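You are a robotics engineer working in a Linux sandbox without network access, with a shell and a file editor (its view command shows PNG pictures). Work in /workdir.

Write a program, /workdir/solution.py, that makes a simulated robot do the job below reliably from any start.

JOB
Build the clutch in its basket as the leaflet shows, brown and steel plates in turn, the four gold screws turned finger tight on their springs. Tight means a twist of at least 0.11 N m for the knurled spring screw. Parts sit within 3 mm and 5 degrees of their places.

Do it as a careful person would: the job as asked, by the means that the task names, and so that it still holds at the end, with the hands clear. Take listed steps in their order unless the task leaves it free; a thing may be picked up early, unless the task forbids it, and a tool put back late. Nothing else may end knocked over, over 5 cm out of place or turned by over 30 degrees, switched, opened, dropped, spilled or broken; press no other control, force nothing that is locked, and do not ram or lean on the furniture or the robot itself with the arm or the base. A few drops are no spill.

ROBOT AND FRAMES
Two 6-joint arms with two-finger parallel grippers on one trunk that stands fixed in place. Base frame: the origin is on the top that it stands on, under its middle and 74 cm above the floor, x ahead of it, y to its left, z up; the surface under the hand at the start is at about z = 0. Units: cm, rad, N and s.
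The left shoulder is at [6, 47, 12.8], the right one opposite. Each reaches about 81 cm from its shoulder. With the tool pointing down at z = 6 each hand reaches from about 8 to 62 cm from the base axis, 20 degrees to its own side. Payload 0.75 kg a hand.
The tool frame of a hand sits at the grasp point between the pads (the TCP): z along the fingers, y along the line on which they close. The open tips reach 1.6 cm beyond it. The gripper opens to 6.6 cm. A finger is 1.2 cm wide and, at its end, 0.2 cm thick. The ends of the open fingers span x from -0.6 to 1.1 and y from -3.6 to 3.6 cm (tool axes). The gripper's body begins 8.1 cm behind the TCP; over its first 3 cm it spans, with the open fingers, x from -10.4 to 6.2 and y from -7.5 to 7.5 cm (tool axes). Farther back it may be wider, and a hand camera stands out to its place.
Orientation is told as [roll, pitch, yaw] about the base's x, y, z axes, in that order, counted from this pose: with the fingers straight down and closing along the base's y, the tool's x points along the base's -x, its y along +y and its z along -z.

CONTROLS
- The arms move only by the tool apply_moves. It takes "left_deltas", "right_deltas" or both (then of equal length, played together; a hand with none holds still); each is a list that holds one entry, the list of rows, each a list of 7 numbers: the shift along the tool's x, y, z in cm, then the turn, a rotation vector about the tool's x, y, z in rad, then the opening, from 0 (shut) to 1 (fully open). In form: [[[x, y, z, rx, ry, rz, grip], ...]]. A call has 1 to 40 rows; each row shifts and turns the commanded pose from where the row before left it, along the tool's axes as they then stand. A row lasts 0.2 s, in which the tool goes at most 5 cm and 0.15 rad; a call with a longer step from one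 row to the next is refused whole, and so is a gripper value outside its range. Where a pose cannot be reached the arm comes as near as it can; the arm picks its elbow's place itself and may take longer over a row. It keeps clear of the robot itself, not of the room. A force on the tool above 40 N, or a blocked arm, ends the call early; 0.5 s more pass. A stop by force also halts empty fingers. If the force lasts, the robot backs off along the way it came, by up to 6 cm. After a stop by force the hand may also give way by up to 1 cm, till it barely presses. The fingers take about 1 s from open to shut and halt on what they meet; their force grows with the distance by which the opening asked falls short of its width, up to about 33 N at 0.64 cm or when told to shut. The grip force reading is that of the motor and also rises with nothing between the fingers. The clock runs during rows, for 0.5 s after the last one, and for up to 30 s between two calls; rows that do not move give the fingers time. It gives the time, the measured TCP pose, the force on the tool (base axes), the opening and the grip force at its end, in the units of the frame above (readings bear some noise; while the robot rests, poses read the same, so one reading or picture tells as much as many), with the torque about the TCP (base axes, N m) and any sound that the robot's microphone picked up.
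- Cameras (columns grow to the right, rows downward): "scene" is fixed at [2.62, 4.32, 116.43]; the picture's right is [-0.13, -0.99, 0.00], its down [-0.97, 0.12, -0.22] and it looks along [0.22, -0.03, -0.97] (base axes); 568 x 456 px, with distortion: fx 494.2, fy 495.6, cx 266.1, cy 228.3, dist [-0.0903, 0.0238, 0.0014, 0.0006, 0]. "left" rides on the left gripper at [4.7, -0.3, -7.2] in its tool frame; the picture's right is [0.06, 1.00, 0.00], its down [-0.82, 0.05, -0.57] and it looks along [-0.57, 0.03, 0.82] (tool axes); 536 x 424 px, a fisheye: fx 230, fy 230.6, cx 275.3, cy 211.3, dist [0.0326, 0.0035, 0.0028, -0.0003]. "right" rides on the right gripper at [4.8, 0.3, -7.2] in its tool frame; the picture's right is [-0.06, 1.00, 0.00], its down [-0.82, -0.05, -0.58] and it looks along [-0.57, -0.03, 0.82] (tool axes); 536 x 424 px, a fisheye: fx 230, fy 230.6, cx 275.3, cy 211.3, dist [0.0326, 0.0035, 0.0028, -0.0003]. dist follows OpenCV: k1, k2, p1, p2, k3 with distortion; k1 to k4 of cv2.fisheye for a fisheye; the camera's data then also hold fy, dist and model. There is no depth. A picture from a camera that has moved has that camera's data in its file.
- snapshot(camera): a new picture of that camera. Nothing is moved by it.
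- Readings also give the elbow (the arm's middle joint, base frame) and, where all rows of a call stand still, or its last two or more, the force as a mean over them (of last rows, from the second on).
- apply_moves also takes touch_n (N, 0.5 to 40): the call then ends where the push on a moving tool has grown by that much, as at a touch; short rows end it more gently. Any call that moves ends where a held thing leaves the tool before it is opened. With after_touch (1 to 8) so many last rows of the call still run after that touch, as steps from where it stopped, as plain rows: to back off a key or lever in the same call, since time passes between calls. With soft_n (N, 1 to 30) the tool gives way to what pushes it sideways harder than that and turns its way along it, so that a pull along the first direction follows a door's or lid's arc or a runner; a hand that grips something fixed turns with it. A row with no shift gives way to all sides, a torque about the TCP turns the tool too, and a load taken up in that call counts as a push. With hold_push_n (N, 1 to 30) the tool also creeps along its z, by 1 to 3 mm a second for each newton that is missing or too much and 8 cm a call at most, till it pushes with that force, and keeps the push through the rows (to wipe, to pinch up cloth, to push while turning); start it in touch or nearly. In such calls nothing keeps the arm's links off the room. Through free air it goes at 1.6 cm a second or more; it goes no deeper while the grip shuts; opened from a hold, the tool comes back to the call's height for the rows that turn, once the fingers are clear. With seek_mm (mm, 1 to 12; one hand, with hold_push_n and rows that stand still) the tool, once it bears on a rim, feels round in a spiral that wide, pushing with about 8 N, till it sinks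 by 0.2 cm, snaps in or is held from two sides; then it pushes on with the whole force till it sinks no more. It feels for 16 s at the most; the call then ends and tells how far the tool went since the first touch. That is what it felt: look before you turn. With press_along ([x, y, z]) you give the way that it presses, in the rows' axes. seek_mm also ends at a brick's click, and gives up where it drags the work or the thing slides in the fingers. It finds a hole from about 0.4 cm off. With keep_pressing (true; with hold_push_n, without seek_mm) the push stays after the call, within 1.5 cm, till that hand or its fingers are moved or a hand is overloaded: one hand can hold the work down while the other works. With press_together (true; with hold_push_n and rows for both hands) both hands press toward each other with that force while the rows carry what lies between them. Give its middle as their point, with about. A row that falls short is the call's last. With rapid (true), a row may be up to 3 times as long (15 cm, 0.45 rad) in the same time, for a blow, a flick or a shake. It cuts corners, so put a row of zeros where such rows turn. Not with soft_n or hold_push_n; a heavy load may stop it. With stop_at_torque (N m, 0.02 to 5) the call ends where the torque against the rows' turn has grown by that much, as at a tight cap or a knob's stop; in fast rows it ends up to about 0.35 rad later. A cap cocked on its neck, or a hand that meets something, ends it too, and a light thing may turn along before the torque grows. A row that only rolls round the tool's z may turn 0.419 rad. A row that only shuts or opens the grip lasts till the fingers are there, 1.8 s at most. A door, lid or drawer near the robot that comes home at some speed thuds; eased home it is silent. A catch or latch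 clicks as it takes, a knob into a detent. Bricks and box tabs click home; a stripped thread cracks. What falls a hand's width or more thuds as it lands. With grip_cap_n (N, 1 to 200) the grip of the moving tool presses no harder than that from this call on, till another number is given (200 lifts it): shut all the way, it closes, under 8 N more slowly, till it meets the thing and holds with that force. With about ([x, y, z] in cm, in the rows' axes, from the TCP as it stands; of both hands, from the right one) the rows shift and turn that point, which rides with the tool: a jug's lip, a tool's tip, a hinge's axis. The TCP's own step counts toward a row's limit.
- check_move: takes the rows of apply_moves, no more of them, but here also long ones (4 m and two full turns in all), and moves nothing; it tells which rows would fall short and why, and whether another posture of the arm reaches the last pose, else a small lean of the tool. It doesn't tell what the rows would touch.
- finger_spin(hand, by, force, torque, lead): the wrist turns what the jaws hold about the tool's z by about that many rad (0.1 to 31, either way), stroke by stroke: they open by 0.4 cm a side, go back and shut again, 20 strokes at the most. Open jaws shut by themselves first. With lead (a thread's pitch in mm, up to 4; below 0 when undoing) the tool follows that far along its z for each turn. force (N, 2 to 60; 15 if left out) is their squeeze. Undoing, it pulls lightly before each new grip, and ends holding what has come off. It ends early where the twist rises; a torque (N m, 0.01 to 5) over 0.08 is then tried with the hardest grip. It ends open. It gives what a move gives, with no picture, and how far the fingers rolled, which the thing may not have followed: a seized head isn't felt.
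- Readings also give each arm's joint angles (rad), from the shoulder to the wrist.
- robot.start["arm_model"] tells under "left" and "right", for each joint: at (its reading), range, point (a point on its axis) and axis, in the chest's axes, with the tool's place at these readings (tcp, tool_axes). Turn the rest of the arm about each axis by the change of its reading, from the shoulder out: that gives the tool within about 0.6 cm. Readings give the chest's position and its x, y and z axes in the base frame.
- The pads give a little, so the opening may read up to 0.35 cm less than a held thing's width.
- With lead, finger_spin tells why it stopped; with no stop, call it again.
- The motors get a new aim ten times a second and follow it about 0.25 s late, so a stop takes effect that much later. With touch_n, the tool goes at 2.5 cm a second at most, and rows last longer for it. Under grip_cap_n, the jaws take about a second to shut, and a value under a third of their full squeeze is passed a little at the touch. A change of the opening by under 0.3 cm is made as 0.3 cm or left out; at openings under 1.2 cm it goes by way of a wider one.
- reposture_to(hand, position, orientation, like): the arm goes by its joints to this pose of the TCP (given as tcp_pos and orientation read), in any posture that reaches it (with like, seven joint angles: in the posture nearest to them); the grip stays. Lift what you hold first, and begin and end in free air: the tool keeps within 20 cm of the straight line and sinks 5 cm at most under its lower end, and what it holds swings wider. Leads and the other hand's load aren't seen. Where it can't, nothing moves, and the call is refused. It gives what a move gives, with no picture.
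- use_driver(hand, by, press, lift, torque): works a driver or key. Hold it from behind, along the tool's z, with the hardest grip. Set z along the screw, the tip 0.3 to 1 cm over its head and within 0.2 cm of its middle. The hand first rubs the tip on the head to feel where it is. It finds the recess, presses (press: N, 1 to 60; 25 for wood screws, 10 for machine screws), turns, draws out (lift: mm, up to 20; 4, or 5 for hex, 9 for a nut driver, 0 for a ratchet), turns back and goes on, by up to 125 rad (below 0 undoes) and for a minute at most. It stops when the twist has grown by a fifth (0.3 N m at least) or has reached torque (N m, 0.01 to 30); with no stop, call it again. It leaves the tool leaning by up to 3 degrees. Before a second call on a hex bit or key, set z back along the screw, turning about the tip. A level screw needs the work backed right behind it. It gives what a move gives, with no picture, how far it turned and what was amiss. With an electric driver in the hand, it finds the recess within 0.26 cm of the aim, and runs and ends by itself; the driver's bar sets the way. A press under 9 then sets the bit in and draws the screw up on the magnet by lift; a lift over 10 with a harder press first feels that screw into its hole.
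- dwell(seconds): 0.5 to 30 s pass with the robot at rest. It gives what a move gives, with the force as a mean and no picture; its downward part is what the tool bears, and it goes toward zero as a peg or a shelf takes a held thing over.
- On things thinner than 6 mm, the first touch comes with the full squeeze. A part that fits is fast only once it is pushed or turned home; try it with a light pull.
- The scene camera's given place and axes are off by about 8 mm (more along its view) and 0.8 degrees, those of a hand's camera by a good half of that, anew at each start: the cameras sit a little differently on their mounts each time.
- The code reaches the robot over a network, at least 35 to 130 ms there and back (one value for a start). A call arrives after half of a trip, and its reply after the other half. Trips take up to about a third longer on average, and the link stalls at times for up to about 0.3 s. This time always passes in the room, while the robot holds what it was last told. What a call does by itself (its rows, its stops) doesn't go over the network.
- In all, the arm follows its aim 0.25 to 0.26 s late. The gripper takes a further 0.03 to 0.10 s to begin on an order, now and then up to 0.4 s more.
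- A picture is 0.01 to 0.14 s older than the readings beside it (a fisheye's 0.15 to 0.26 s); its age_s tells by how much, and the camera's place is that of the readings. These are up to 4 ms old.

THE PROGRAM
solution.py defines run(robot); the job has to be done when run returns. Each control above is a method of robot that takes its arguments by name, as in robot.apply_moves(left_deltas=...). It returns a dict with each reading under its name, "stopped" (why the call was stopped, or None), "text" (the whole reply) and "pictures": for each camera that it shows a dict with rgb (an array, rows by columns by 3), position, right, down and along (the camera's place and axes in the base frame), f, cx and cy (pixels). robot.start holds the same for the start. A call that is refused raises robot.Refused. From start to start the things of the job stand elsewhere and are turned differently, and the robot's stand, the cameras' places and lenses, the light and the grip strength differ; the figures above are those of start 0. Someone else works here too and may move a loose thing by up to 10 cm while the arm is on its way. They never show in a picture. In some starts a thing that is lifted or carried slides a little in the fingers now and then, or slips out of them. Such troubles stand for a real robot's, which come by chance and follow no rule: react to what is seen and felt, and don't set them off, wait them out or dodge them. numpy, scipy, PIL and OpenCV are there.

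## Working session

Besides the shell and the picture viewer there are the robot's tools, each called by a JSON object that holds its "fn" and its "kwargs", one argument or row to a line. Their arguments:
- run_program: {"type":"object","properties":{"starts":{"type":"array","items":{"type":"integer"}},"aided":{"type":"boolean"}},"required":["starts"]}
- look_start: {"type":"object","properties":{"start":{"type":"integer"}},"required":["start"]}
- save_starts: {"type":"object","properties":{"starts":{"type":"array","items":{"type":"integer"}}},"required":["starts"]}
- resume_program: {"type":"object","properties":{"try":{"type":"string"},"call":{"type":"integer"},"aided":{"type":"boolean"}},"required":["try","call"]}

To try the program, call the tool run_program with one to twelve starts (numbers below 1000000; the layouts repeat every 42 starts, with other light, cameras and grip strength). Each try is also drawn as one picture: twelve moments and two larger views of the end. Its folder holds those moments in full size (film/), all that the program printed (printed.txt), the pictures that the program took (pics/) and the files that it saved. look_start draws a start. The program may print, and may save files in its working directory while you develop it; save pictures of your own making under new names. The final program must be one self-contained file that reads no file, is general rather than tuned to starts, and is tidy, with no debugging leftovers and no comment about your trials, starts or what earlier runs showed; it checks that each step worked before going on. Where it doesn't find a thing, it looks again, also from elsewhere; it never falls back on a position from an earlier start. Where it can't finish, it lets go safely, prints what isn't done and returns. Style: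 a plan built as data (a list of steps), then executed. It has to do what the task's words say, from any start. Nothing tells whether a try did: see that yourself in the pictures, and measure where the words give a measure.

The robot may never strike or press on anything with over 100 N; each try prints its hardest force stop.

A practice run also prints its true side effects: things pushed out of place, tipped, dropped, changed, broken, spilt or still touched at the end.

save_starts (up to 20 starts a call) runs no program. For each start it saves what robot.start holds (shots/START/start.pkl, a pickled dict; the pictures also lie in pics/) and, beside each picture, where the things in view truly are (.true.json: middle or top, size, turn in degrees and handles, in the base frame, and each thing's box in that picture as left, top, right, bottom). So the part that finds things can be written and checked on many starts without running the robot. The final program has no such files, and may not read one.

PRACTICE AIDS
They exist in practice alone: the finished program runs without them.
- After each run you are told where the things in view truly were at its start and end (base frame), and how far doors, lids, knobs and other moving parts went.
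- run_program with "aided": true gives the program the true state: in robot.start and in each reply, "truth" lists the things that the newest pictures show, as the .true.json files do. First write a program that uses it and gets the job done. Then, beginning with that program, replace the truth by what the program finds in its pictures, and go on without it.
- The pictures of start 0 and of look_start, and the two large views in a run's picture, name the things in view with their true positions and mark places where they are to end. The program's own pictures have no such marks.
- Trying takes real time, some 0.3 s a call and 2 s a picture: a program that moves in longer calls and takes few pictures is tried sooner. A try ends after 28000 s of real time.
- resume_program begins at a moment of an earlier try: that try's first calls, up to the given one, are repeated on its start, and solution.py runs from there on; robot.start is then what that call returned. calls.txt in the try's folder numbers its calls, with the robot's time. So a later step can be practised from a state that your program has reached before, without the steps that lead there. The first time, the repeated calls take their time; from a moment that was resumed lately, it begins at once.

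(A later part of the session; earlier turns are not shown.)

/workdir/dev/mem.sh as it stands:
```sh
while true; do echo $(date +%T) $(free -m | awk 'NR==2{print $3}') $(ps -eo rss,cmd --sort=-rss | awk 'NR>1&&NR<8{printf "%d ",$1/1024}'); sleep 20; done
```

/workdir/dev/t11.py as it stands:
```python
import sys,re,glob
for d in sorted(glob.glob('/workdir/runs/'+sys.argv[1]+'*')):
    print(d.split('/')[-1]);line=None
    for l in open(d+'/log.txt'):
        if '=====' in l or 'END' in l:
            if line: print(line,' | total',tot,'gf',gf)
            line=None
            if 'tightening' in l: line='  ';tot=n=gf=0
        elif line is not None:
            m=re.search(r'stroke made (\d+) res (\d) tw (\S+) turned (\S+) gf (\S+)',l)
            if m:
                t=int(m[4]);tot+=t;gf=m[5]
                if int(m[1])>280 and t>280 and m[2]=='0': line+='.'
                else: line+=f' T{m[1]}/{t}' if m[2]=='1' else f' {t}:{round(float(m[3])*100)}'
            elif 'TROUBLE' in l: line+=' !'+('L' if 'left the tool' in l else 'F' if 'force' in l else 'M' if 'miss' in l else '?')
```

```bash
cd /workdir; python dev/t11.py 030; for s in 3 8 13 16 18; do tail -1 runs/030_start$s/log.txt; done; sed -n '/===== second brown/,$p' runs/030_start11/log.txt | cut -c1-200 | head -34
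```

```text
030_start11
030_start13
  ....... !? T32/37 34:5 8:10 3:9 3:10 1:14 2:18 1:14  | total 2168 gf 25.2
  ....... !? T79/86 15:7 5:7 2:4 1:14 1:10 1:6 1:8 1:10 1:11 0:15  | total 2197 gf 24.9
  ....... !? T56/53 1:21 0:11 0:10 0:16 1:14  | total 2133 gf 25.2
  ....... !? T57/27 1:19 1:17 0:23 1:10 0:19  | total 2129 gf 24.7
030_start16
  ....... !? T40/44 5:20 1:16 0:21 1:19 0:18  | total 2130 gf 30.1
  ....... !? T40/36 1:8 0:6 1:8 0:10 0:12 0:8 1:13 0:12 0:5 0:9  | total 2133 gf 30.5
  ....... !? T34/35 1:14 0:10 1:13 0:7 0:10 0:8 1:9 0:9 0:2 0:14  | total 2122 gf 30.0
  ....... !? T29/29 1:17 1:21 0:22 1:20 0:14  | total 2126 gf 30.3
030_start18
  ...... !? T281/286 12:15 1:18 1:17 0:18 0:13  | total 2097 gf 23.2
  ....... !? T49/48 2:4 0:-3 0:15 1:8 0:8 0:17 0:11  | total 2127 gf 23.0
  ....... !? T57/30 2:21 1:12 0:14 1:10 0:15  | total 2110 gf 22.8
  ....... !? T69/42 0:5 0:4 0:4 0:7 0:8 0:3 1:2 0:5 0:6 0:6  | total 2136 gf 23.4
030_start3
  ....... !? T40/29 17:8 1:5 1:7 0:7 1:12 0:8 0:13 1:14 0:12 0:17  | total 2135 gf 31.3
  ....... !? T32/14 19:15 1:15 0:24 1:23 0:18  | total 2124 gf 31.1
  ....... !? T18/-1 20:8 1:13 1:7 0:10 0:17 1:12 0:12 0:11 0:9 1:16  | total 2116 gf 30.9
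  ....... !? T81/85 4:22 1:25 0:24 1:26 0:25  | total 2183 gf 31.3
030_start8
  ....... !? T50/55 24:14 7:17 3:19 2:21 2:23  | total 2181 gf 30.0
  ....... !? T29/7 18:22 0:18 1:20 0:19 0:18  | total 2122 gf 30.3
  ....... !L !? T9/-19 18:21 1:13 0:15 1:17 0:19  | total 2089 gf 30.7
  ....... !? T49/40 3:16 0:24 1:22 0:21 0:19  | total 2131 gf 30.0
[1159 v194] END t 1989.8 moves 163 calls/move 1.86 missed 13
[1405 v249] END t 2432.7 moves 178 calls/move 2.28 missed 29
[1420 v242] END t 2345.2 moves 198 calls/move 2.27 missed 32
[1314 v225] END t 2177.6 moves 190 calls/move 2.16 missed 30
[1310 v229] END t 2222.1 moves 189 calls/move 2.16 missed 26
[233 v68] ===== second brown plate t 365.3 cpu 31
[239 v70] locate brown plate [44.2 19.8  1.5] score 0.91 truth err [ 0.2 -0.3 -0.3] tilt 0/0 yaw -90
[239 v70] route 0.9 direct
[239 v70] PICK brown plate left [44.2 19.8  1.5] slope 0.01 upper True table False open 3.6
[243 v71] spot (0.0 0.0 0.0 mm|0.0 0.1 -0.1) 0.85 n130 truth err [ 0.3 -0.3 -0.3] tilt 0/0 yaw -90
[251 v71] grasp left w 1.87 of 1.97 miss (1.1 -0.0 0.0 mm|-0.2 0.7 -0.1)
[253 v72] hold (0.0 -0.3 -0.1 mm|-0.1 0.3 0.9) w 1.87 [9] max 0.74 n94 truth err [ 0.8  0.5 -0.5] tilt 0/0 yaw -89
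[253 v72] INSERT left slope 0.02
[254 v72] TROUBLE the left arm was stopped: stopped in row 20 (left hand): the held thing left the tool; the commanded pose is now the measured one in ['g', 'insert', 'travel', 'follow', 'play'] [9] m
[255 v72] anchor right True moved [-1.6 -1.  -0.9]
[272 v76] loose [('pressu', 42.4, 38.5, 0.6), ('brown ', 28.0, 35.7, 1.4), ('steel ', 21.0, -15.4, 0.8), ('spring', 53.0, -13.9, 1.4), ('spring', 37.6, -36.3, 1.3), ('spring', 42.7, -25.2, 1.3), ('spr
[278 v78] locate brown plate [28.  35.6  1.5] score 0.89 truth err [0.3 0.1 0.2] tilt 0/0 yaw -90
[278 v78] route 1.6 direct
[278 v78] PICK brown plate left [28.  35.6  1.5] slope 0.01 upper True table False open 3.6
[282 v79] spot (0.4 -0.6 -0.1 mm|0.1 0.3 -0.1) 0.81 n130 truth err [ 0.8 -0.5  0.1] tilt 0/1 yaw -90
[288 v79] grasp left w 1.87 of 1.97 miss (-1.1 -0.2 0.5 mm|-0.7 0.7 0.4)
[290 v80] hold (-0.0 -0.1 -0.7 mm|0.4 2.4 -0.8) w 1.87 [9] max 0.74 n95 truth err [ 0.6 -0.2  0.2] tilt 0/2 yaw -91
[290 v80] INSERT left slope 0.05
[292 v81] hold (1.0 -0.0 0.5 mm|-0.5 -2.5 0.2) w 1.87 [9] max 0.83 n96 truth err [ 1.2 -1.   0.5] tilt 1/1 yaw -180
[292 v81]  clutch (0.2 -0.1 -0.1 mm|-0.0 0.0 -0.1) 0.89 n256 part at (2.9 0.0 120.1 mm|-0.1 1.5 0.4)
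[299 v82] hold (-0.6 -0.1 1.0 mm|-0.1 -4.3 0.2) w 1.87 [9] max 0.63 n95 truth err [ 0.3  0.4 -7.6] tilt 7/4 yaw 180
[299 v82]  clutch (-0.1 -0.4 -0.3 mm|0.0 -0.0 -0.1) 0.85 n204 part at (-1.9 0.4 73.2 mm|-1.5 4.2 0.5)
[301 v83] hold (0.4 -0.1 1.9 mm|2.7 3.4 0.0) w 1.87 [9] max 0.64 n96 truth err [ 0.9 -0.4 -3.2] tilt 9/4 yaw -180
[301 v83]  clutch (0.1 -0.4 -0.1 mm|0.1 -0.1 -0.1) 0.90 n190 part at (-0.1 -0.1 78.5 mm|2.2 -3.5 0.7)
[303 v84] hold (0.0 -0.2 -0.8 mm|1.8 1.2 -0.6) w 1.87 [9] max 0.64 n94 truth err [ 1.4 -0.5 -4.6] tilt 8/2 yaw 179
[303 v84]  clutch (0.0 -0.4 -0.3 mm|0.0 -0.0 -0.1) 0.88 n187 part at (0.1 0.4 74.2 mm|1.9 -1.4 -0.3)
[305 v85] hold (-0.4 -0.1 -0.5 mm|-0.5 -3.6 0.8) w 1.87 [9] max 0.60 n94 truth err [ 1.1  0.6 -6.6] tilt 7/4 yaw 180
[305 v85]  clutch (-0.1 0.1 -0.1 mm|0.1 0.0 -0.1) 0.87 n195 part at (-0.7 0.1 73.0 mm|-0.5 3.6 0.4)
[307 v86] hold (0.3 -0.2 -0.8 mm|1.1 -2.8 0.8) w 1.87 [162] max 0.64 n95 truth err [ 1.7 -0.2 -7.4] tilt 9/3 yaw 180
[307 v86]  clutch (0.1 -0.1 0.1 mm|0.1 -0.1 -0.2) 0.88 n184 part at (-0.0 -0.3 73.0 mm|0.9 2.7 0.9)
[314 v87] hold (-0.2 0.3 0.2 mm|2.9 6.2 -2.0) w 1.87 [9] max 0.62 n92 truth err [ 0.9 -1.  -5.5] tilt 10/7 yaw 179
[314 v87]  clutch (0.1 -0.1 -0.2 mm|0.1 -0.0 -0.2) 0.89 n176 part at (1.0 -0.1 76.2 mm|2.9 -6.0 -1.3)
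[317 v88] hold (0.1 0.2 0.9 mm|0.6 0.9 -0.3) w 1.84 [9] max 0.61 n89 truth err [ 1.6 -0.4 -6.7] tilt 9/1 yaw 180
[317 v88]  clutch (0.3 -0.2 -0.1 mm|0.1 -0.0 -0.1) 0.88 n181 part at (0.1 -0.7 73.0 mm|0.8 -0.6 -0.2)
```

View /workdir/runs/030_start11/film.png

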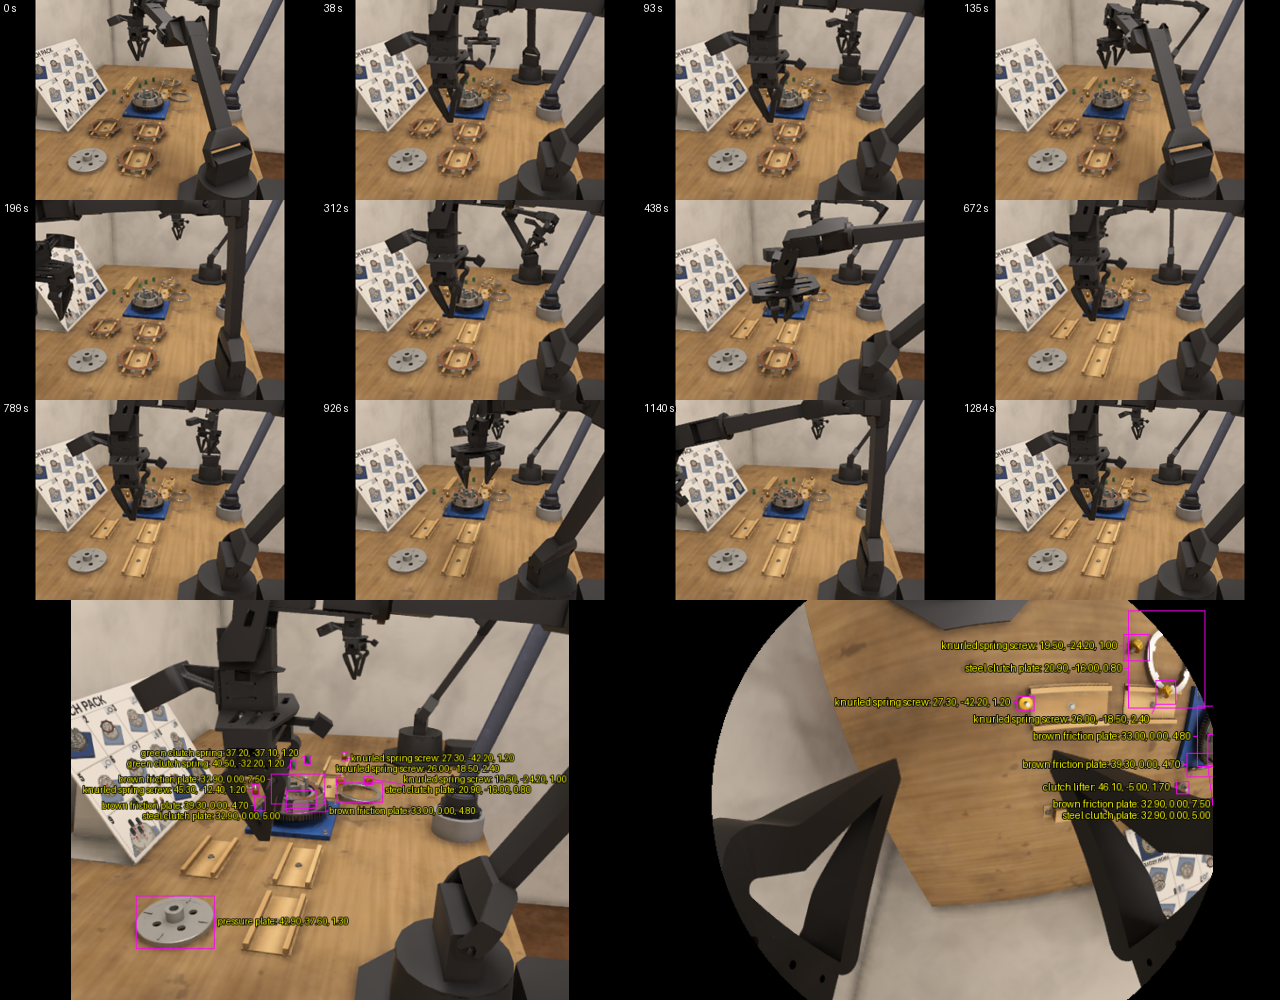

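```bash
cd /workdir; ls; wc -l src/*.py; ps aux | grep mem.sh | head -3; ls runs | tail -20
```

```text
dev
pics
runs
shots
solution.py
src
start0
   123 src/00_geometry.py
   173 src/10_camera.py
    62 src/15_colours.py
   176 src/20_shapes.py
    73 src/21_hand.py
   162 src/22_parts.py
    91 src/25_clutch.py
   308 src/30_arm.py
    73 src/40_calibration.py
   201 src/45_finding.py
   123 src/50_world.py
   166 src/55_lookout.py
   201 src/60_planning.py
   241 src/70_skills.py
   108 src/80_building.py
    29 src/90_plan.py
  2310 total
agent     6094  0.0  0.1   5392  4216 ?        S    11:44   0:00 bash dev/mem.sh
agent    12573  0.0  0.0   4320  2640 ?        S    15:20   0:00 grep mem.sh
024_start1
024_start7
025_start0
025_start33
025_start7
026_start7
027_start10
027_start19
027_start29
027_start30
027_start35
027_start6
028_start35
029_start35
030_start11
030_start13
030_start16
030_start18
030_start3
030_start8
```

```bash
cd /workdir; cat src/00_geometry.py src/10_camera.py src/15_colours.py src/20_shapes.py src/21_hand.py
```

```text
"""Build the clutch pack: five plates, the lifter, the pressure plate, four springs and four screws.

The arms' readings are only roughly true, so every grasp and every insertion is steered by
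fitting models of the parts to the hand cameras' pictures. Units: cm, rad, N.
"""
from collections import Counter
from dataclasses import dataclass, replace
from functools import cache
from itertools import islice, product

import cv2
import numpy as np
from scipy import ndimage
from scipy.optimize import least_squares
from scipy.spatial.distance import cdist
from scipy.spatial.transform import Rotation

X, Y, Z = np.eye(3)


class Trouble(Exception):
    """A step did not work out."""


class Stopped(Trouble):
    """The robot ended a move early."""


# ---------------------------------------------------------------- poses (4 x 4 matrices)

def rot(vector):
    return cv2.Rodrigues(np.asarray(vector, float))[0]


def rotvec(matrix):
    skew = np.array([matrix[2, 1] - matrix[1, 2], matrix[0, 2] - matrix[2, 0], matrix[1, 0] - matrix[0, 1]]) / 2
    sine, cosine = np.sqrt(skew @ skew), (np.trace(matrix) - 1) / 2
    if cosine < -0.9:
        return Rotation.from_matrix(matrix).as_rotvec()
    return skew * (np.arctan2(sine, cosine) / sine if sine > 1e-12 else 1.0)


def cross(a, b):
    return np.array([a[1] * b[2] - a[2] * b[1], a[2] * b[0] - a[0] * b[2], a[0] * b[1] - a[1] * b[0]])


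def frame(axes=None, at=(0, 0, 0)):
    pose = np.eye(4)
    pose[:3, 3] = at
    if axes is not None:
        pose[:3, :3] = axes
    return pose


def shift(x, y, z):
    return frame(at=(x, y, z))


def yawed(angle):
    return frame(rot(angle * Z))


def inverse(pose):
    return frame(pose[:3, :3].T, -pose[:3, :3].T @ pose[:3, 3])


def carry(pose, points):
    return np.asarray(points, float) @ pose[:3, :3].T + pose[:3, 3]


def nudge(six):
    return frame(rot(six[3:]), six[:3])


def difference(a, b):
    """Shift and turn from pose a to pose b, in the axes of a."""
    step = inverse(a) @ b
    return np.r_[step[:3, 3], rotvec(step[:3, :3])]


def blend(a, b, share):
    return a @ nudge(difference(a, b) * share)


def unit(vectors):
    return vectors / (np.linalg.norm(vectors, axis=-1, keepdims=True) + 1e-12)


def lattice(xs, ys, zs):
    return np.stack(np.meshgrid(xs, ys, zs, indexing="ij"), -1).astype(float)


def squared_up(matrix):
    u, _, v = np.linalg.svd(matrix)
    return u @ v


def heading(pose):
    return np.arctan2(pose[1, 0], pose[0, 0])


def lean(pose):
    """Angle between the pose's z and the vertical."""
    return np.arccos(np.clip(pose[2, 2], -1, 1))


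def apart(a, b):
    """Level distance between two poses."""
    return np.hypot(*(a[:2, 3] - b[:2, 3]))


def wrapped(angle, period=2 * np.pi):
    return (angle + period / 2) % period - period / 2


def turn_onto(a, b):
    """The least rotation that takes unit vector a to unit vector b."""
    axis = np.cross(a, b)
    if np.linalg.norm(axis) < 1e-9:
        axis = np.cross(a, X if abs(a[0]) < 0.9 else Y)
    return rot(unit(axis) * np.arccos(np.clip(a @ b, -1, 1)))


# ---------------------------------------------------------------- pictures

class View:
    """A hand camera's picture with the place from which it was taken."""

    def __init__(self, picture, pose, white=(1, 1, 1)):
        self.pose = pose
        self.focal = np.array([picture["f"], picture.get("fy", picture["f"])])
        self.middle = np.array([picture["cx"], picture["cy"]])
        self.lens = np.array(picture["dist"], float)[:4]
        self.rgb = cv2.GaussianBlur(np.minimum(picture["rgb"] * np.float32(white), np.float32(255 * min(white))), (0, 0), 0.6)
        self.field = self.clear = self.tool = self.angles = self.opening = None
        self.layers = {}

    @property
    def eye(self):
        return self.pose[:3, 3]

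    def stretch(self, angle):
        square = angle * angle
        k = self.lens
        return 1 + square * (k[0] + square * (k[1] + square * (k[2] + square * k[3])))

    def project(self, points):
        local = (np.asarray(points, float) - self.eye) @ self.pose[:3, :3]
        radius = np.hypot(local[..., 0], local[..., 1]) + 1e-12
        angle = np.arctan2(radius, local[..., 2])
        return local[..., :2] * (angle * self.stretch(angle) / radius)[..., None] * self.focal + self.middle

    def rays(self, pixels):
        flat = (np.asarray(pixels, float) - self.middle) / self.focal
        bent = np.hypot(flat[..., 0], flat[..., 1]) + 1e-12
        angle = bent
        for _ in range(6):
            angle = bent / self.stretch(angle)
        local = np.concatenate([flat * (np.sin(angle) / bent)[..., None], np.cos(angle)[..., None]], -1)
        return local @ self.pose[:3, :3].T

    def at_height(self, pixels, z):
        rays = self.rays(pixels)
        return self.eye + rays * ((z - self.eye[2]) / np.minimum(rays[..., 2], -1e-3))[..., None]

    def sample(self, image, pixels, smooth=cv2.INTER_LINEAR):
        flat = np.asarray(pixels, np.float32).reshape(-1, 2)
        grid = np.zeros((len(flat) // 256 + 1, 256, 2), np.float32)
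        grid.reshape(-1, 2)[:len(flat)] = flat
        values = cv2.remap(image, grid, None, smooth).reshape((-1,) + image.shape[2:])
        return values[:len(flat)].reshape(np.shape(pixels)[:-1] + image.shape[2:])

    def shows(self, colour, pixels):
        """How much of a colour the picture has at the pixels."""
        if colour not in self.layers:
            self.layers[colour] = colour(self.rgb).astype(np.float32)
        return self.sample(self.layers[colour], pixels)

    def sees(self, points):
        pixels = self.project(points)
        between = np.abs((points - self.tool[:3, 3]) @ self.tool[:3, 1]) < self.opening / 2 + 0.15
        return np.where(between, self.sample(self.field, pixels), self.sample(self.clear, pixels)) > 0.5


@dataclass
class Edges:
    """Points on a model's edges; seen from outside, the body lies to the left of the direction."""
    points: np.ndarray
    directions: np.ndarray

    def __add__(self, other):
        return Edges(np.vstack([self.points, other.points]), np.vstack([self.directions, other.directions]))

    def __len__(self):
        return len(self.points)

    def where(self, keep):
        return Edges(self.points[keep], self.directions[keep])

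    def moved(self, pose):
        return Edges(carry(pose, self.points), self.directions @ pose[:3, :3].T)

    def reversed(self):
        return Edges(self.points, -self.directions)

    def mirrored(self):
        return self + Edges(self.points * [1, -1, 1], self.directions * [-1, 1, -1])

    def around(self, count, phase=0.0):
        return joined([self.moved(yawed(phase + 2 * np.pi * k / count)) for k in range(count)])


def joined(pieces):
    return Edges(np.vstack([e.points for e in pieces]), np.vstack([e.directions for e in pieces]))


def line(a, b, count, margin=0.12):
    a, b = np.array(a, float), np.array(b, float)
    return Edges(a + np.linspace(margin, 1 - margin, count)[:, None] * (b - a), np.tile(unit(b - a), (count, 1)))


def arc(radius, z, count, half=np.pi, centre=(0, 0)):
    angle = half * (2 * (np.arange(count) + 0.5) / count - 1)
    c, s = np.cos(angle), np.sin(angle)
    return Edges(np.c_[centre[0] + radius * c, centre[1] + radius * s, np.full(count, z)], np.c_[-s, c, 0 * c])


def edge_normals(view, edges):
    """The edges' pixels, and there the unit vectors along the edge and out of the body."""
    pixels = view.project(edges.points)
    along = unit(view.project(edges.points + 0.01 * edges.directions) - pixels)
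    return pixels, along, along[:, ::-1] * [-1, 1]


def find_edges(view, edges, reach, judge=None):
    """Search across each model edge for the picture's edge; judge(inner, outer) rates the colours beside it."""
    pixels, along, out = edge_normals(view, edges)
    steps = np.arange(-reach - 2.5, reach + 2.51, 0.5)
    across = pixels[:, None] + out[:, None] * steps[:, None]
    profile = sum(view.sample(view.rgb, across + side * along[:, None], cv2.INTER_CUBIC) for side in (-1, 0, 1)) / 3
    slope = np.linalg.norm(profile[:, 5:-3] - profile[:, 3:-5], axis=2)
    before, here, after = slope[:, :-2], slope[:, 1:-1], slope[:, 2:]
    steps = steps[5:-5]
    score = np.minimum(here, 25) * ((here > before) & (here >= after) & (here > 3.5))
    if judge is not None:
        score = score * judge(profile[:, 1:-9], profile[:, 9:-1])
    rows, best = np.arange(len(pixels)), (score * np.exp(-0.8 * (steps / reach) ** 2)).argmax(1)
    before, here, after = before[rows, best], here[rows, best], after[rows, best]
    offset = steps[best] + np.clip(0.25 * (before - after) / np.minimum(before - 2 * here + after, -1e-6), -0.3, 0.3)
    return pixels + out * offset[:, None], out, np.clip(score[rows, best] / 12, 0, 1)


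@dataclass
class Fit:
    pose: np.ndarray
    support: float
    count: int
    covariance: np.ndarray

    @property
    def spread(self):
        return np.sqrt(np.diag(self.covariance))


def fit_edges(views, outline, pose, sigma, reaches, prior=None):
    """Refine a pose so that outline(view, pose), a list of (edges, judge), meets the pictures' edges.

    sigma is the uncertainty of the prior pose: shifts along and turns about its own axes.
    """
    prior = pose if prior is None else prior
    stiffness = np.diag(1 / np.square(sigma))
    normal, support, count = stiffness, 0.0, 0
    for reach in reaches:
        found = [(view, edges.points, *find_edges(view, edges.moved(pose), reach, judge))
                 for view in views for edges, judge in outline(view, pose) if len(edges)]
        if not found:
            return Fit(pose, 0.0, 0, np.diag(np.square(sigma)))
        trust = np.concatenate([entry[4] for entry in found])

        def misses(trial):
            return np.concatenate([((view.project(carry(trial, points)) - seen) * out).sum(1)
                                   for view, points, seen, out, _ in found])

        miss = misses(pose)
        slopes = np.stack([(misses(pose @ nudge(step)) - miss) / 1e-4 for step in 1e-4 * np.eye(6)], 1)
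        step, off = np.zeros(6), difference(prior, pose)
        for width in np.geomspace(max(reach, 1.0), max(reach / 5, 0.35), 5):
            weight = trust / (1 + ((miss + slopes @ step) / width) ** 2) / max(0.6, reach / 3) ** 2
            normal = slopes.T @ (slopes * weight[:, None]) + stiffness
            step = -np.linalg.solve(normal, slopes.T @ (weight * miss) + stiffness @ off)
        pose = pose @ nudge(step)
        count = len(trust)
        support = float(np.mean((trust > 0.25) & (np.abs(miss + slopes @ step) < 0.9)))
    return Fit(pose, support, count, np.linalg.inv(normal))


# ---------------------------------------------------------------- colours (each from 0 to 1)

def ramp(value, low, high):
    return np.clip((value - low) / (high - low), 0, 1)


def tints(rgb):
    """Logarithms of red over green and of green over blue; both are zero for bare metal."""
    logs = np.log(np.maximum(rgb, 0) + 6)
    return logs[..., 0] - logs[..., 1], logs[..., 1] - logs[..., 2]


def brown(rgb):
    red, yellow = tints(rgb)
    return ramp(red - 0.45 * yellow, 0.12, 0.18) * ramp(yellow, 0.1, 0.2)


def gold(rgb):
    red, yellow = tints(rgb)
    return ramp(yellow - red, 0.2, 0.34) * ramp(red, -0.08, 0.02)


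def green(rgb):
    red, yellow = tints(rgb)
    return ramp(red, 0.08, -0.2) * ramp(yellow, 0.05, 0.2)


def grey(rgb):
    red, yellow = tints(rgb)
    return ramp(np.abs(red + yellow), 0.42, 0.22) * ramp(np.abs(red - yellow), 0.3, 0.18) * ramp(rgb[..., 1], 30, 55)


def light_wood(rgb):
    """Wood that is lighter than the wood round it."""
    wood = (1 - np.maximum.reduce([colour(rgb) for colour in (brown, gold, green, grey)])) * ramp(tints(rgb)[1], 0.1, 0.2)
    shade = np.log(rgb[..., 1] + 10)
    usual = cv2.GaussianBlur(shade * wood, (0, 0), 14) / (cv2.GaussianBlur(wood, (0, 0), 14) + 1e-3)
    return 0.4 + wood * (ramp(shade - usual, -0.1, 0.15) - 0.4)


def blueness(rgb):
    return (rgb[..., 2] - rgb[..., 0]) / (rgb[..., 2] + rgb[..., 0] + 10)


def blue_inside(inner, outer):
    return ramp(blueness(inner) - blueness(outer), 0.1, 0.22)


def grey_inside(inner, outer):
    return ramp(grey(inner) - grey(outer), 0.2, 0.6)


def green_ends(inner, outer):
    return ramp(green(inner) - green(outer), 0.0, 0.4)


def gold_ends(inner, outer):
    return ramp(gold(inner) - gold(outer), 0.0, 0.4)


def darker_inside(inner, outer):
    return ramp(outer.sum(-1) / (inner.sum(-1) + 1), 1.15, 1.5)
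# ---------------------------------------------------------------- shapes

def flanks(eye, radius, low, high, count, centre=(0, 0)):
    """The two side lines of an upright cylinder's outline as seen from eye; none where it is seen end on."""
    toward = eye[:2] - centre
    spread = np.arccos(min(0.999, radius / (np.linalg.norm(toward) + 1e-9)))
    right, left = (centre + radius * np.array([np.cos(a), np.sin(a)])
                   for a in np.arctan2(toward[1], toward[0]) + np.array([spread, -spread]))
    count *= int(spread > 0.85)
    return line((*right, low), (*right, high), count) + line((*left, high), (*left, low), count)


def wire_ring(eye, radius, wire, z, way):
    """The outline of a ring of round wire, on its upper (way 1) or lower (way -1) side: the outer and the inner part."""
    ring = arc(radius, z, 28) + arc(radius, z, 28).reversed()
    out = unit(np.cross(ring.directions, eye - ring.points))
    edges, outer = Edges(ring.points + wire * out, ring.directions), (out * ring.points)[:, :2].sum(1) > 0
    return edges.where((way * out[:, 2] > 0) & outer), edges.where((way * out[:, 2] > 0.3) & ~outer)


def beyond(*overshoots):
    """Signed distance to a body, from how far a point lies past it along each of its axes."""
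    return np.sqrt(sum(np.maximum(over, 0) ** 2 for over in overshoots)) + np.minimum(np.maximum.reduce(overshoots), 0)


@dataclass
class Tube:
    radius: float
    low: float
    high: float
    bore: float = 0.0
    centre: tuple = (0, 0)

    @property
    def size(self):
        return np.hypot(np.hypot(*self.centre) + self.radius, max(abs(self.low), abs(self.high)))

    def distance(self, points):
        radius = np.hypot(points[..., 0] - self.centre[0], points[..., 1] - self.centre[1])
        across = np.maximum(radius - self.radius, self.bore - radius) if self.bore else radius - self.radius
        return beyond(across, np.maximum(points[..., 2] - self.high, self.low - points[..., 2]))

    def rim(self, eye, z, count):
        edges = arc(self.radius, z, count, centre=self.centre)
        return edges if eye[2] > z else edges.reversed()

    def edges(self, eye, count):
        """The rims and the side lines."""
        sides = flanks(eye, self.radius, self.low, self.high, max(3, count // 4), self.centre)
        return self.rim(eye, self.high, count) + self.rim(eye, self.low, count) + sides

    def thin_edges(self, eye, count):
        """From afar the rims of a thin disc run together, and only that of the face in view shows."""
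        face, back = (self.high, self.low) if eye[2] > self.high else (self.low, self.high)
        if (self.high - self.low) * np.hypot(*eye[:2]) / np.sum((eye - face * Z) ** 2) < 0.009:
            return self.rim(eye, face, count)
        return self.rim(eye, face, count) + self.rim(eye, back, count)


@dataclass
class Lugs(Tube):
    """Pieces of a tube, set evenly round its axis; half is half the width of one."""
    folds: int = 1
    phase: float = 0.0
    half: float = 0.5

    def distance(self, points):
        angle = wrapped(np.arctan2(points[..., 1], points[..., 0]) - self.phase, 2 * np.pi / self.folds)
        return np.maximum(super().distance(points), np.hypot(points[..., 0], points[..., 1]) * np.abs(angle) - self.half)


@dataclass
class Block:
    centre: tuple
    half: tuple

    @property
    def size(self):
        return np.linalg.norm(np.abs(self.centre) + self.half)

    @property
    def high(self):
        return self.centre[2] + self.half[2]

    def distance(self, points):
        return beyond(*np.moveaxis(np.abs(points - self.centre) - self.half, -1, 0))

    def top(self, spacing):
        """The edges of the upper face."""
        corners = [np.add(self.centre, np.multiply(self.half, (x, y, 1))) for x, y in ((1, -1), (1, 1), (-1, 1), (-1, -1))]
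        return joined([line(a, b, max(2, int(np.linalg.norm(b - a) / spacing)), min(0.3, 0.3 / np.linalg.norm(b - a)))
                       for a, b in zip(corners, corners[1:] + corners[:1])])


@dataclass
class Balls:
    centres: np.ndarray
    radii: np.ndarray

    def __add__(self, other):
        return Balls(np.vstack([self.centres, other.centres]), np.r_[self.radii, other.radii])

    @classmethod
    def at(cls, centres, radius=0.0):
        return cls(np.array(centres, float).reshape(-1, 3), np.full(np.size(centres) // 3, float(radius)))

    @property
    def size(self):
        return np.max(np.linalg.norm(self.centres, axis=1) + self.radii)

    def moved(self, pose):
        return Balls(carry(pose, self.centres), self.radii)

    def distance(self, points):
        return (cdist(points.reshape(-1, 3), self.centres) - self.radii).min(1).reshape(points.shape[:-1])


class Shape:
    """A body made of solids, with the edges by which a picture shows its pose."""
    solids = ()

    def __init__(self, *solids):
        self.solids = solids or self.solids
        self.size = max(solid.size for solid in self.solids)

    def distance(self, points):
        return np.minimum.reduce([solid.distance(points) for solid in self.solids])

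    def inside(self, points):
        return self.distance(points) < -0.03


@dataclass(eq=False)
class Thing:
    shape: Shape
    pose: np.ndarray

    @property
    def core(self):
        return carry(self.pose, self.shape.core)

    @property
    def rims(self):
        return carry(self.pose, self.shape.hull.centres)

    def distance(self, points):
        return self.shape.distance(carry(inverse(self.pose), points))


RAY_STEPS = np.r_[np.arange(0.15, 3, 0.09), np.arange(3, 16, 0.2), np.arange(16, 50, 0.8)]


def unhidden(eye, points, things):
    """Which points none of the things hides from eye."""
    seen = np.ones(len(points), bool)
    for thing in things:
        local, start = carry(inverse(thing.pose), points), carry(inverse(thing.pose), eye)
        toward = unit(start - local)
        nearest = np.maximum(-(local * toward).sum(1), 0)
        doubtful = seen & (np.linalg.norm(local + toward * nearest[:, None], axis=1) < thing.shape.size)
        if doubtful.any():
            steps = RAY_STEPS[RAY_STEPS < min(nearest[doubtful].max() + thing.shape.size, np.linalg.norm(start - local, axis=1).min())]
            seen[doubtful] = ~thing.shape.inside(local[doubtful, None] + toward[doubtful, None] * steps[:, None]).any(1)
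    return seen


def in_sight(view, points, things):
    return view.sees(points) & unhidden(view.eye, points, things)


def outline_of(shape, others=(), groups=slice(None)):
    def outline(view, pose):
        things = [Thing(shape, pose), *others]
        return [(edges.where(in_sight(view, carry(pose, edges.points), things)), judge)
                for edges, judge in shape.edges(carry(inverse(pose), view.eye))[groups]]
    return outline
# ---------------------------------------------------------------- the hand

FULL_OPENING = 6.6
TIP = np.array([0.32, 0.0, 1.61])
TIP_NEAR, TIP_FAR = np.array([0.81, 0, 1.615]), np.array([-0.167, 0, 1.6])
FINGER_FAR, FINGER_NEAR = np.array([-2.39, 0.614, -4.47]), np.array([1.345, 1.349, -1.07])
TIP_BACK = TIP_NEAR + 0.182 * Y
PAD = TIP - 0.35 * Z
DOWN = np.diag([-1.0, 1.0, -1.0])
FINGER_SECTIONS = np.array([  # z, least x, most x, inner y, outer y
    (-8.1, -2.8, 2.8, 0.0, 2.4), (-6.0, -2.8, 2.8, 0.7, 2.4), (-4.5, -2.5, 2.5, 0.6, 2.3),
    (-1.07, -1.15, 1.4, 0.27, 1.35), (1.61, -0.17, 0.81, 0.0, 0.2)])
HAND_BODY = (Balls.at(lattice((-1.3, 1.3), np.linspace(-6.4, 6.4, 6), (-9.2, -10.9)), 1.7)
             + Balls.at(lattice((-9.2, -6.6, -4.0), (-1.4, 1.4), (-11.3, -13.4)), 1.9)
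             + Balls.at([(5.0, 0, -8.2), (4.6, 0, -10.5)], 2.0) + Balls.at([(0, 0, -14), (0, 0, -17), (0, 0, -20)], 4.5))


def finger_points(heights, across):
    sections = np.transpose([np.interp(heights, FINGER_SECTIONS[:, 0], column) for column in FINGER_SECTIONS.T])
    return np.vstack([lattice(np.linspace(far, near, across), (inner, outer), [z]).reshape(-1, 3) for z, far, near, inner, outer in sections])


FINE_FINGER = finger_points((1.61, 1.25, 0.85, 0.4, -0.1, -0.6, -1.07, -1.8, -2.6, -3.5, -4.5, -5.5, -6.5, -7.5), 4)
ROUGH_FINGER = finger_points((1.61, 0.3, -1.07, -2.8, -4.5, -6.5), 2)


def fingers(opening, points=FINE_FINGER):
    one = points + opening / 2 * Y
    return Balls.at(np.vstack([one, one * [1, -1, 1]]))


def hand_axes(azimuth, slant=0.0):
    """The camera looks toward azimuth; with slant the fingers point that way too."""
    return rot(azimuth * Z) @ rot(-slant * Y) @ DOWN


def finger_edges(opening):
    edges = line(TIP_FAR, TIP_NEAR, 5, 0.2) + line(FINGER_FAR, TIP_FAR, 24, 0.06) + line(TIP_BACK, FINGER_NEAR, 12, 0.1)
    return edges.reversed().moved(shift(0, opening / 2, 0)).mirrored()


def mask_hand(view, tool, opening):
    """Mark the field of the lens, and the part of it that is clear of the fingers."""
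    root = TIP_FAR + 1.5 * (FINGER_FAR - TIP_FAR)
    knuckle = TIP_BACK + 1.8 * (FINGER_NEAR - TIP_BACK)
    corners = np.array([root, TIP_FAR, TIP_NEAR, TIP_BACK, knuckle, knuckle + [1.5, 0.5, 0], knuckle + [1.5, 40, 0], root + 40 * Y, root])
    border = np.vstack([np.linspace(a, b, 24) for a, b in zip(corners, corners[1:])]) + opening / 2 * Y
    clear = np.zeros(view.rgb.shape[:2], np.uint8)
    cv2.circle(clear, tuple(int(c) for c in view.middle), int(1.16 * view.focal[0]), 1, -1)
    clear[int(view.project(carry(tool, FINGER_FAR))[1]):] = 0
    view.tool, view.opening, view.field = tool, opening, clear.astype(np.float32)
    for side in (1, -1):
        cv2.fillPoly(clear, [np.rint(view.project(carry(tool, border * [1, side, 1]))).astype(np.int32)], 0)
    view.clear = cv2.erode(clear, cv2.getStructuringElement(cv2.MORPH_ELLIPSE, (7, 7)), borderValue=0).astype(np.float32)


def camera_mount(picture, reading, opening):
    """The camera's pose in the tool frame, from where the fingers lie in its picture."""
    axes = squared_up(np.array([picture["right"], picture["down"], picture["along"]], float).T)
    view = View(picture, inverse(reading) @ frame(axes, picture["position"]))
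    edges = finger_edges(opening)
    out = edge_normals(view, edges)[2]
    shade = np.log(view.rgb.mean(2) + 10)
    best, best_score = None, -np.inf
    steps = np.arange(-1.69, 1.7, 0.13)
    for z in steps:
        shifts = lattice(steps, steps, [z]).reshape(-1, 3)
        pixels = view.project(edges.points + shifts[:, None])
        score = np.clip(view.sample(shade, pixels + 2 * out) - view.sample(shade, pixels - 2 * out), -0.3, 0.5).mean(1)
        if score.max() > best_score:
            best, best_score = shifts[score.argmax()], score.max()
    fit = fit_edges([view], lambda *_: [(edges, darker_inside)], shift(*best), [0.5] * 3 + [0.006] * 3, (4, 2, 1.5, 1.5), np.eye(4))
    return inverse(fit.pose) @ view.pose
```

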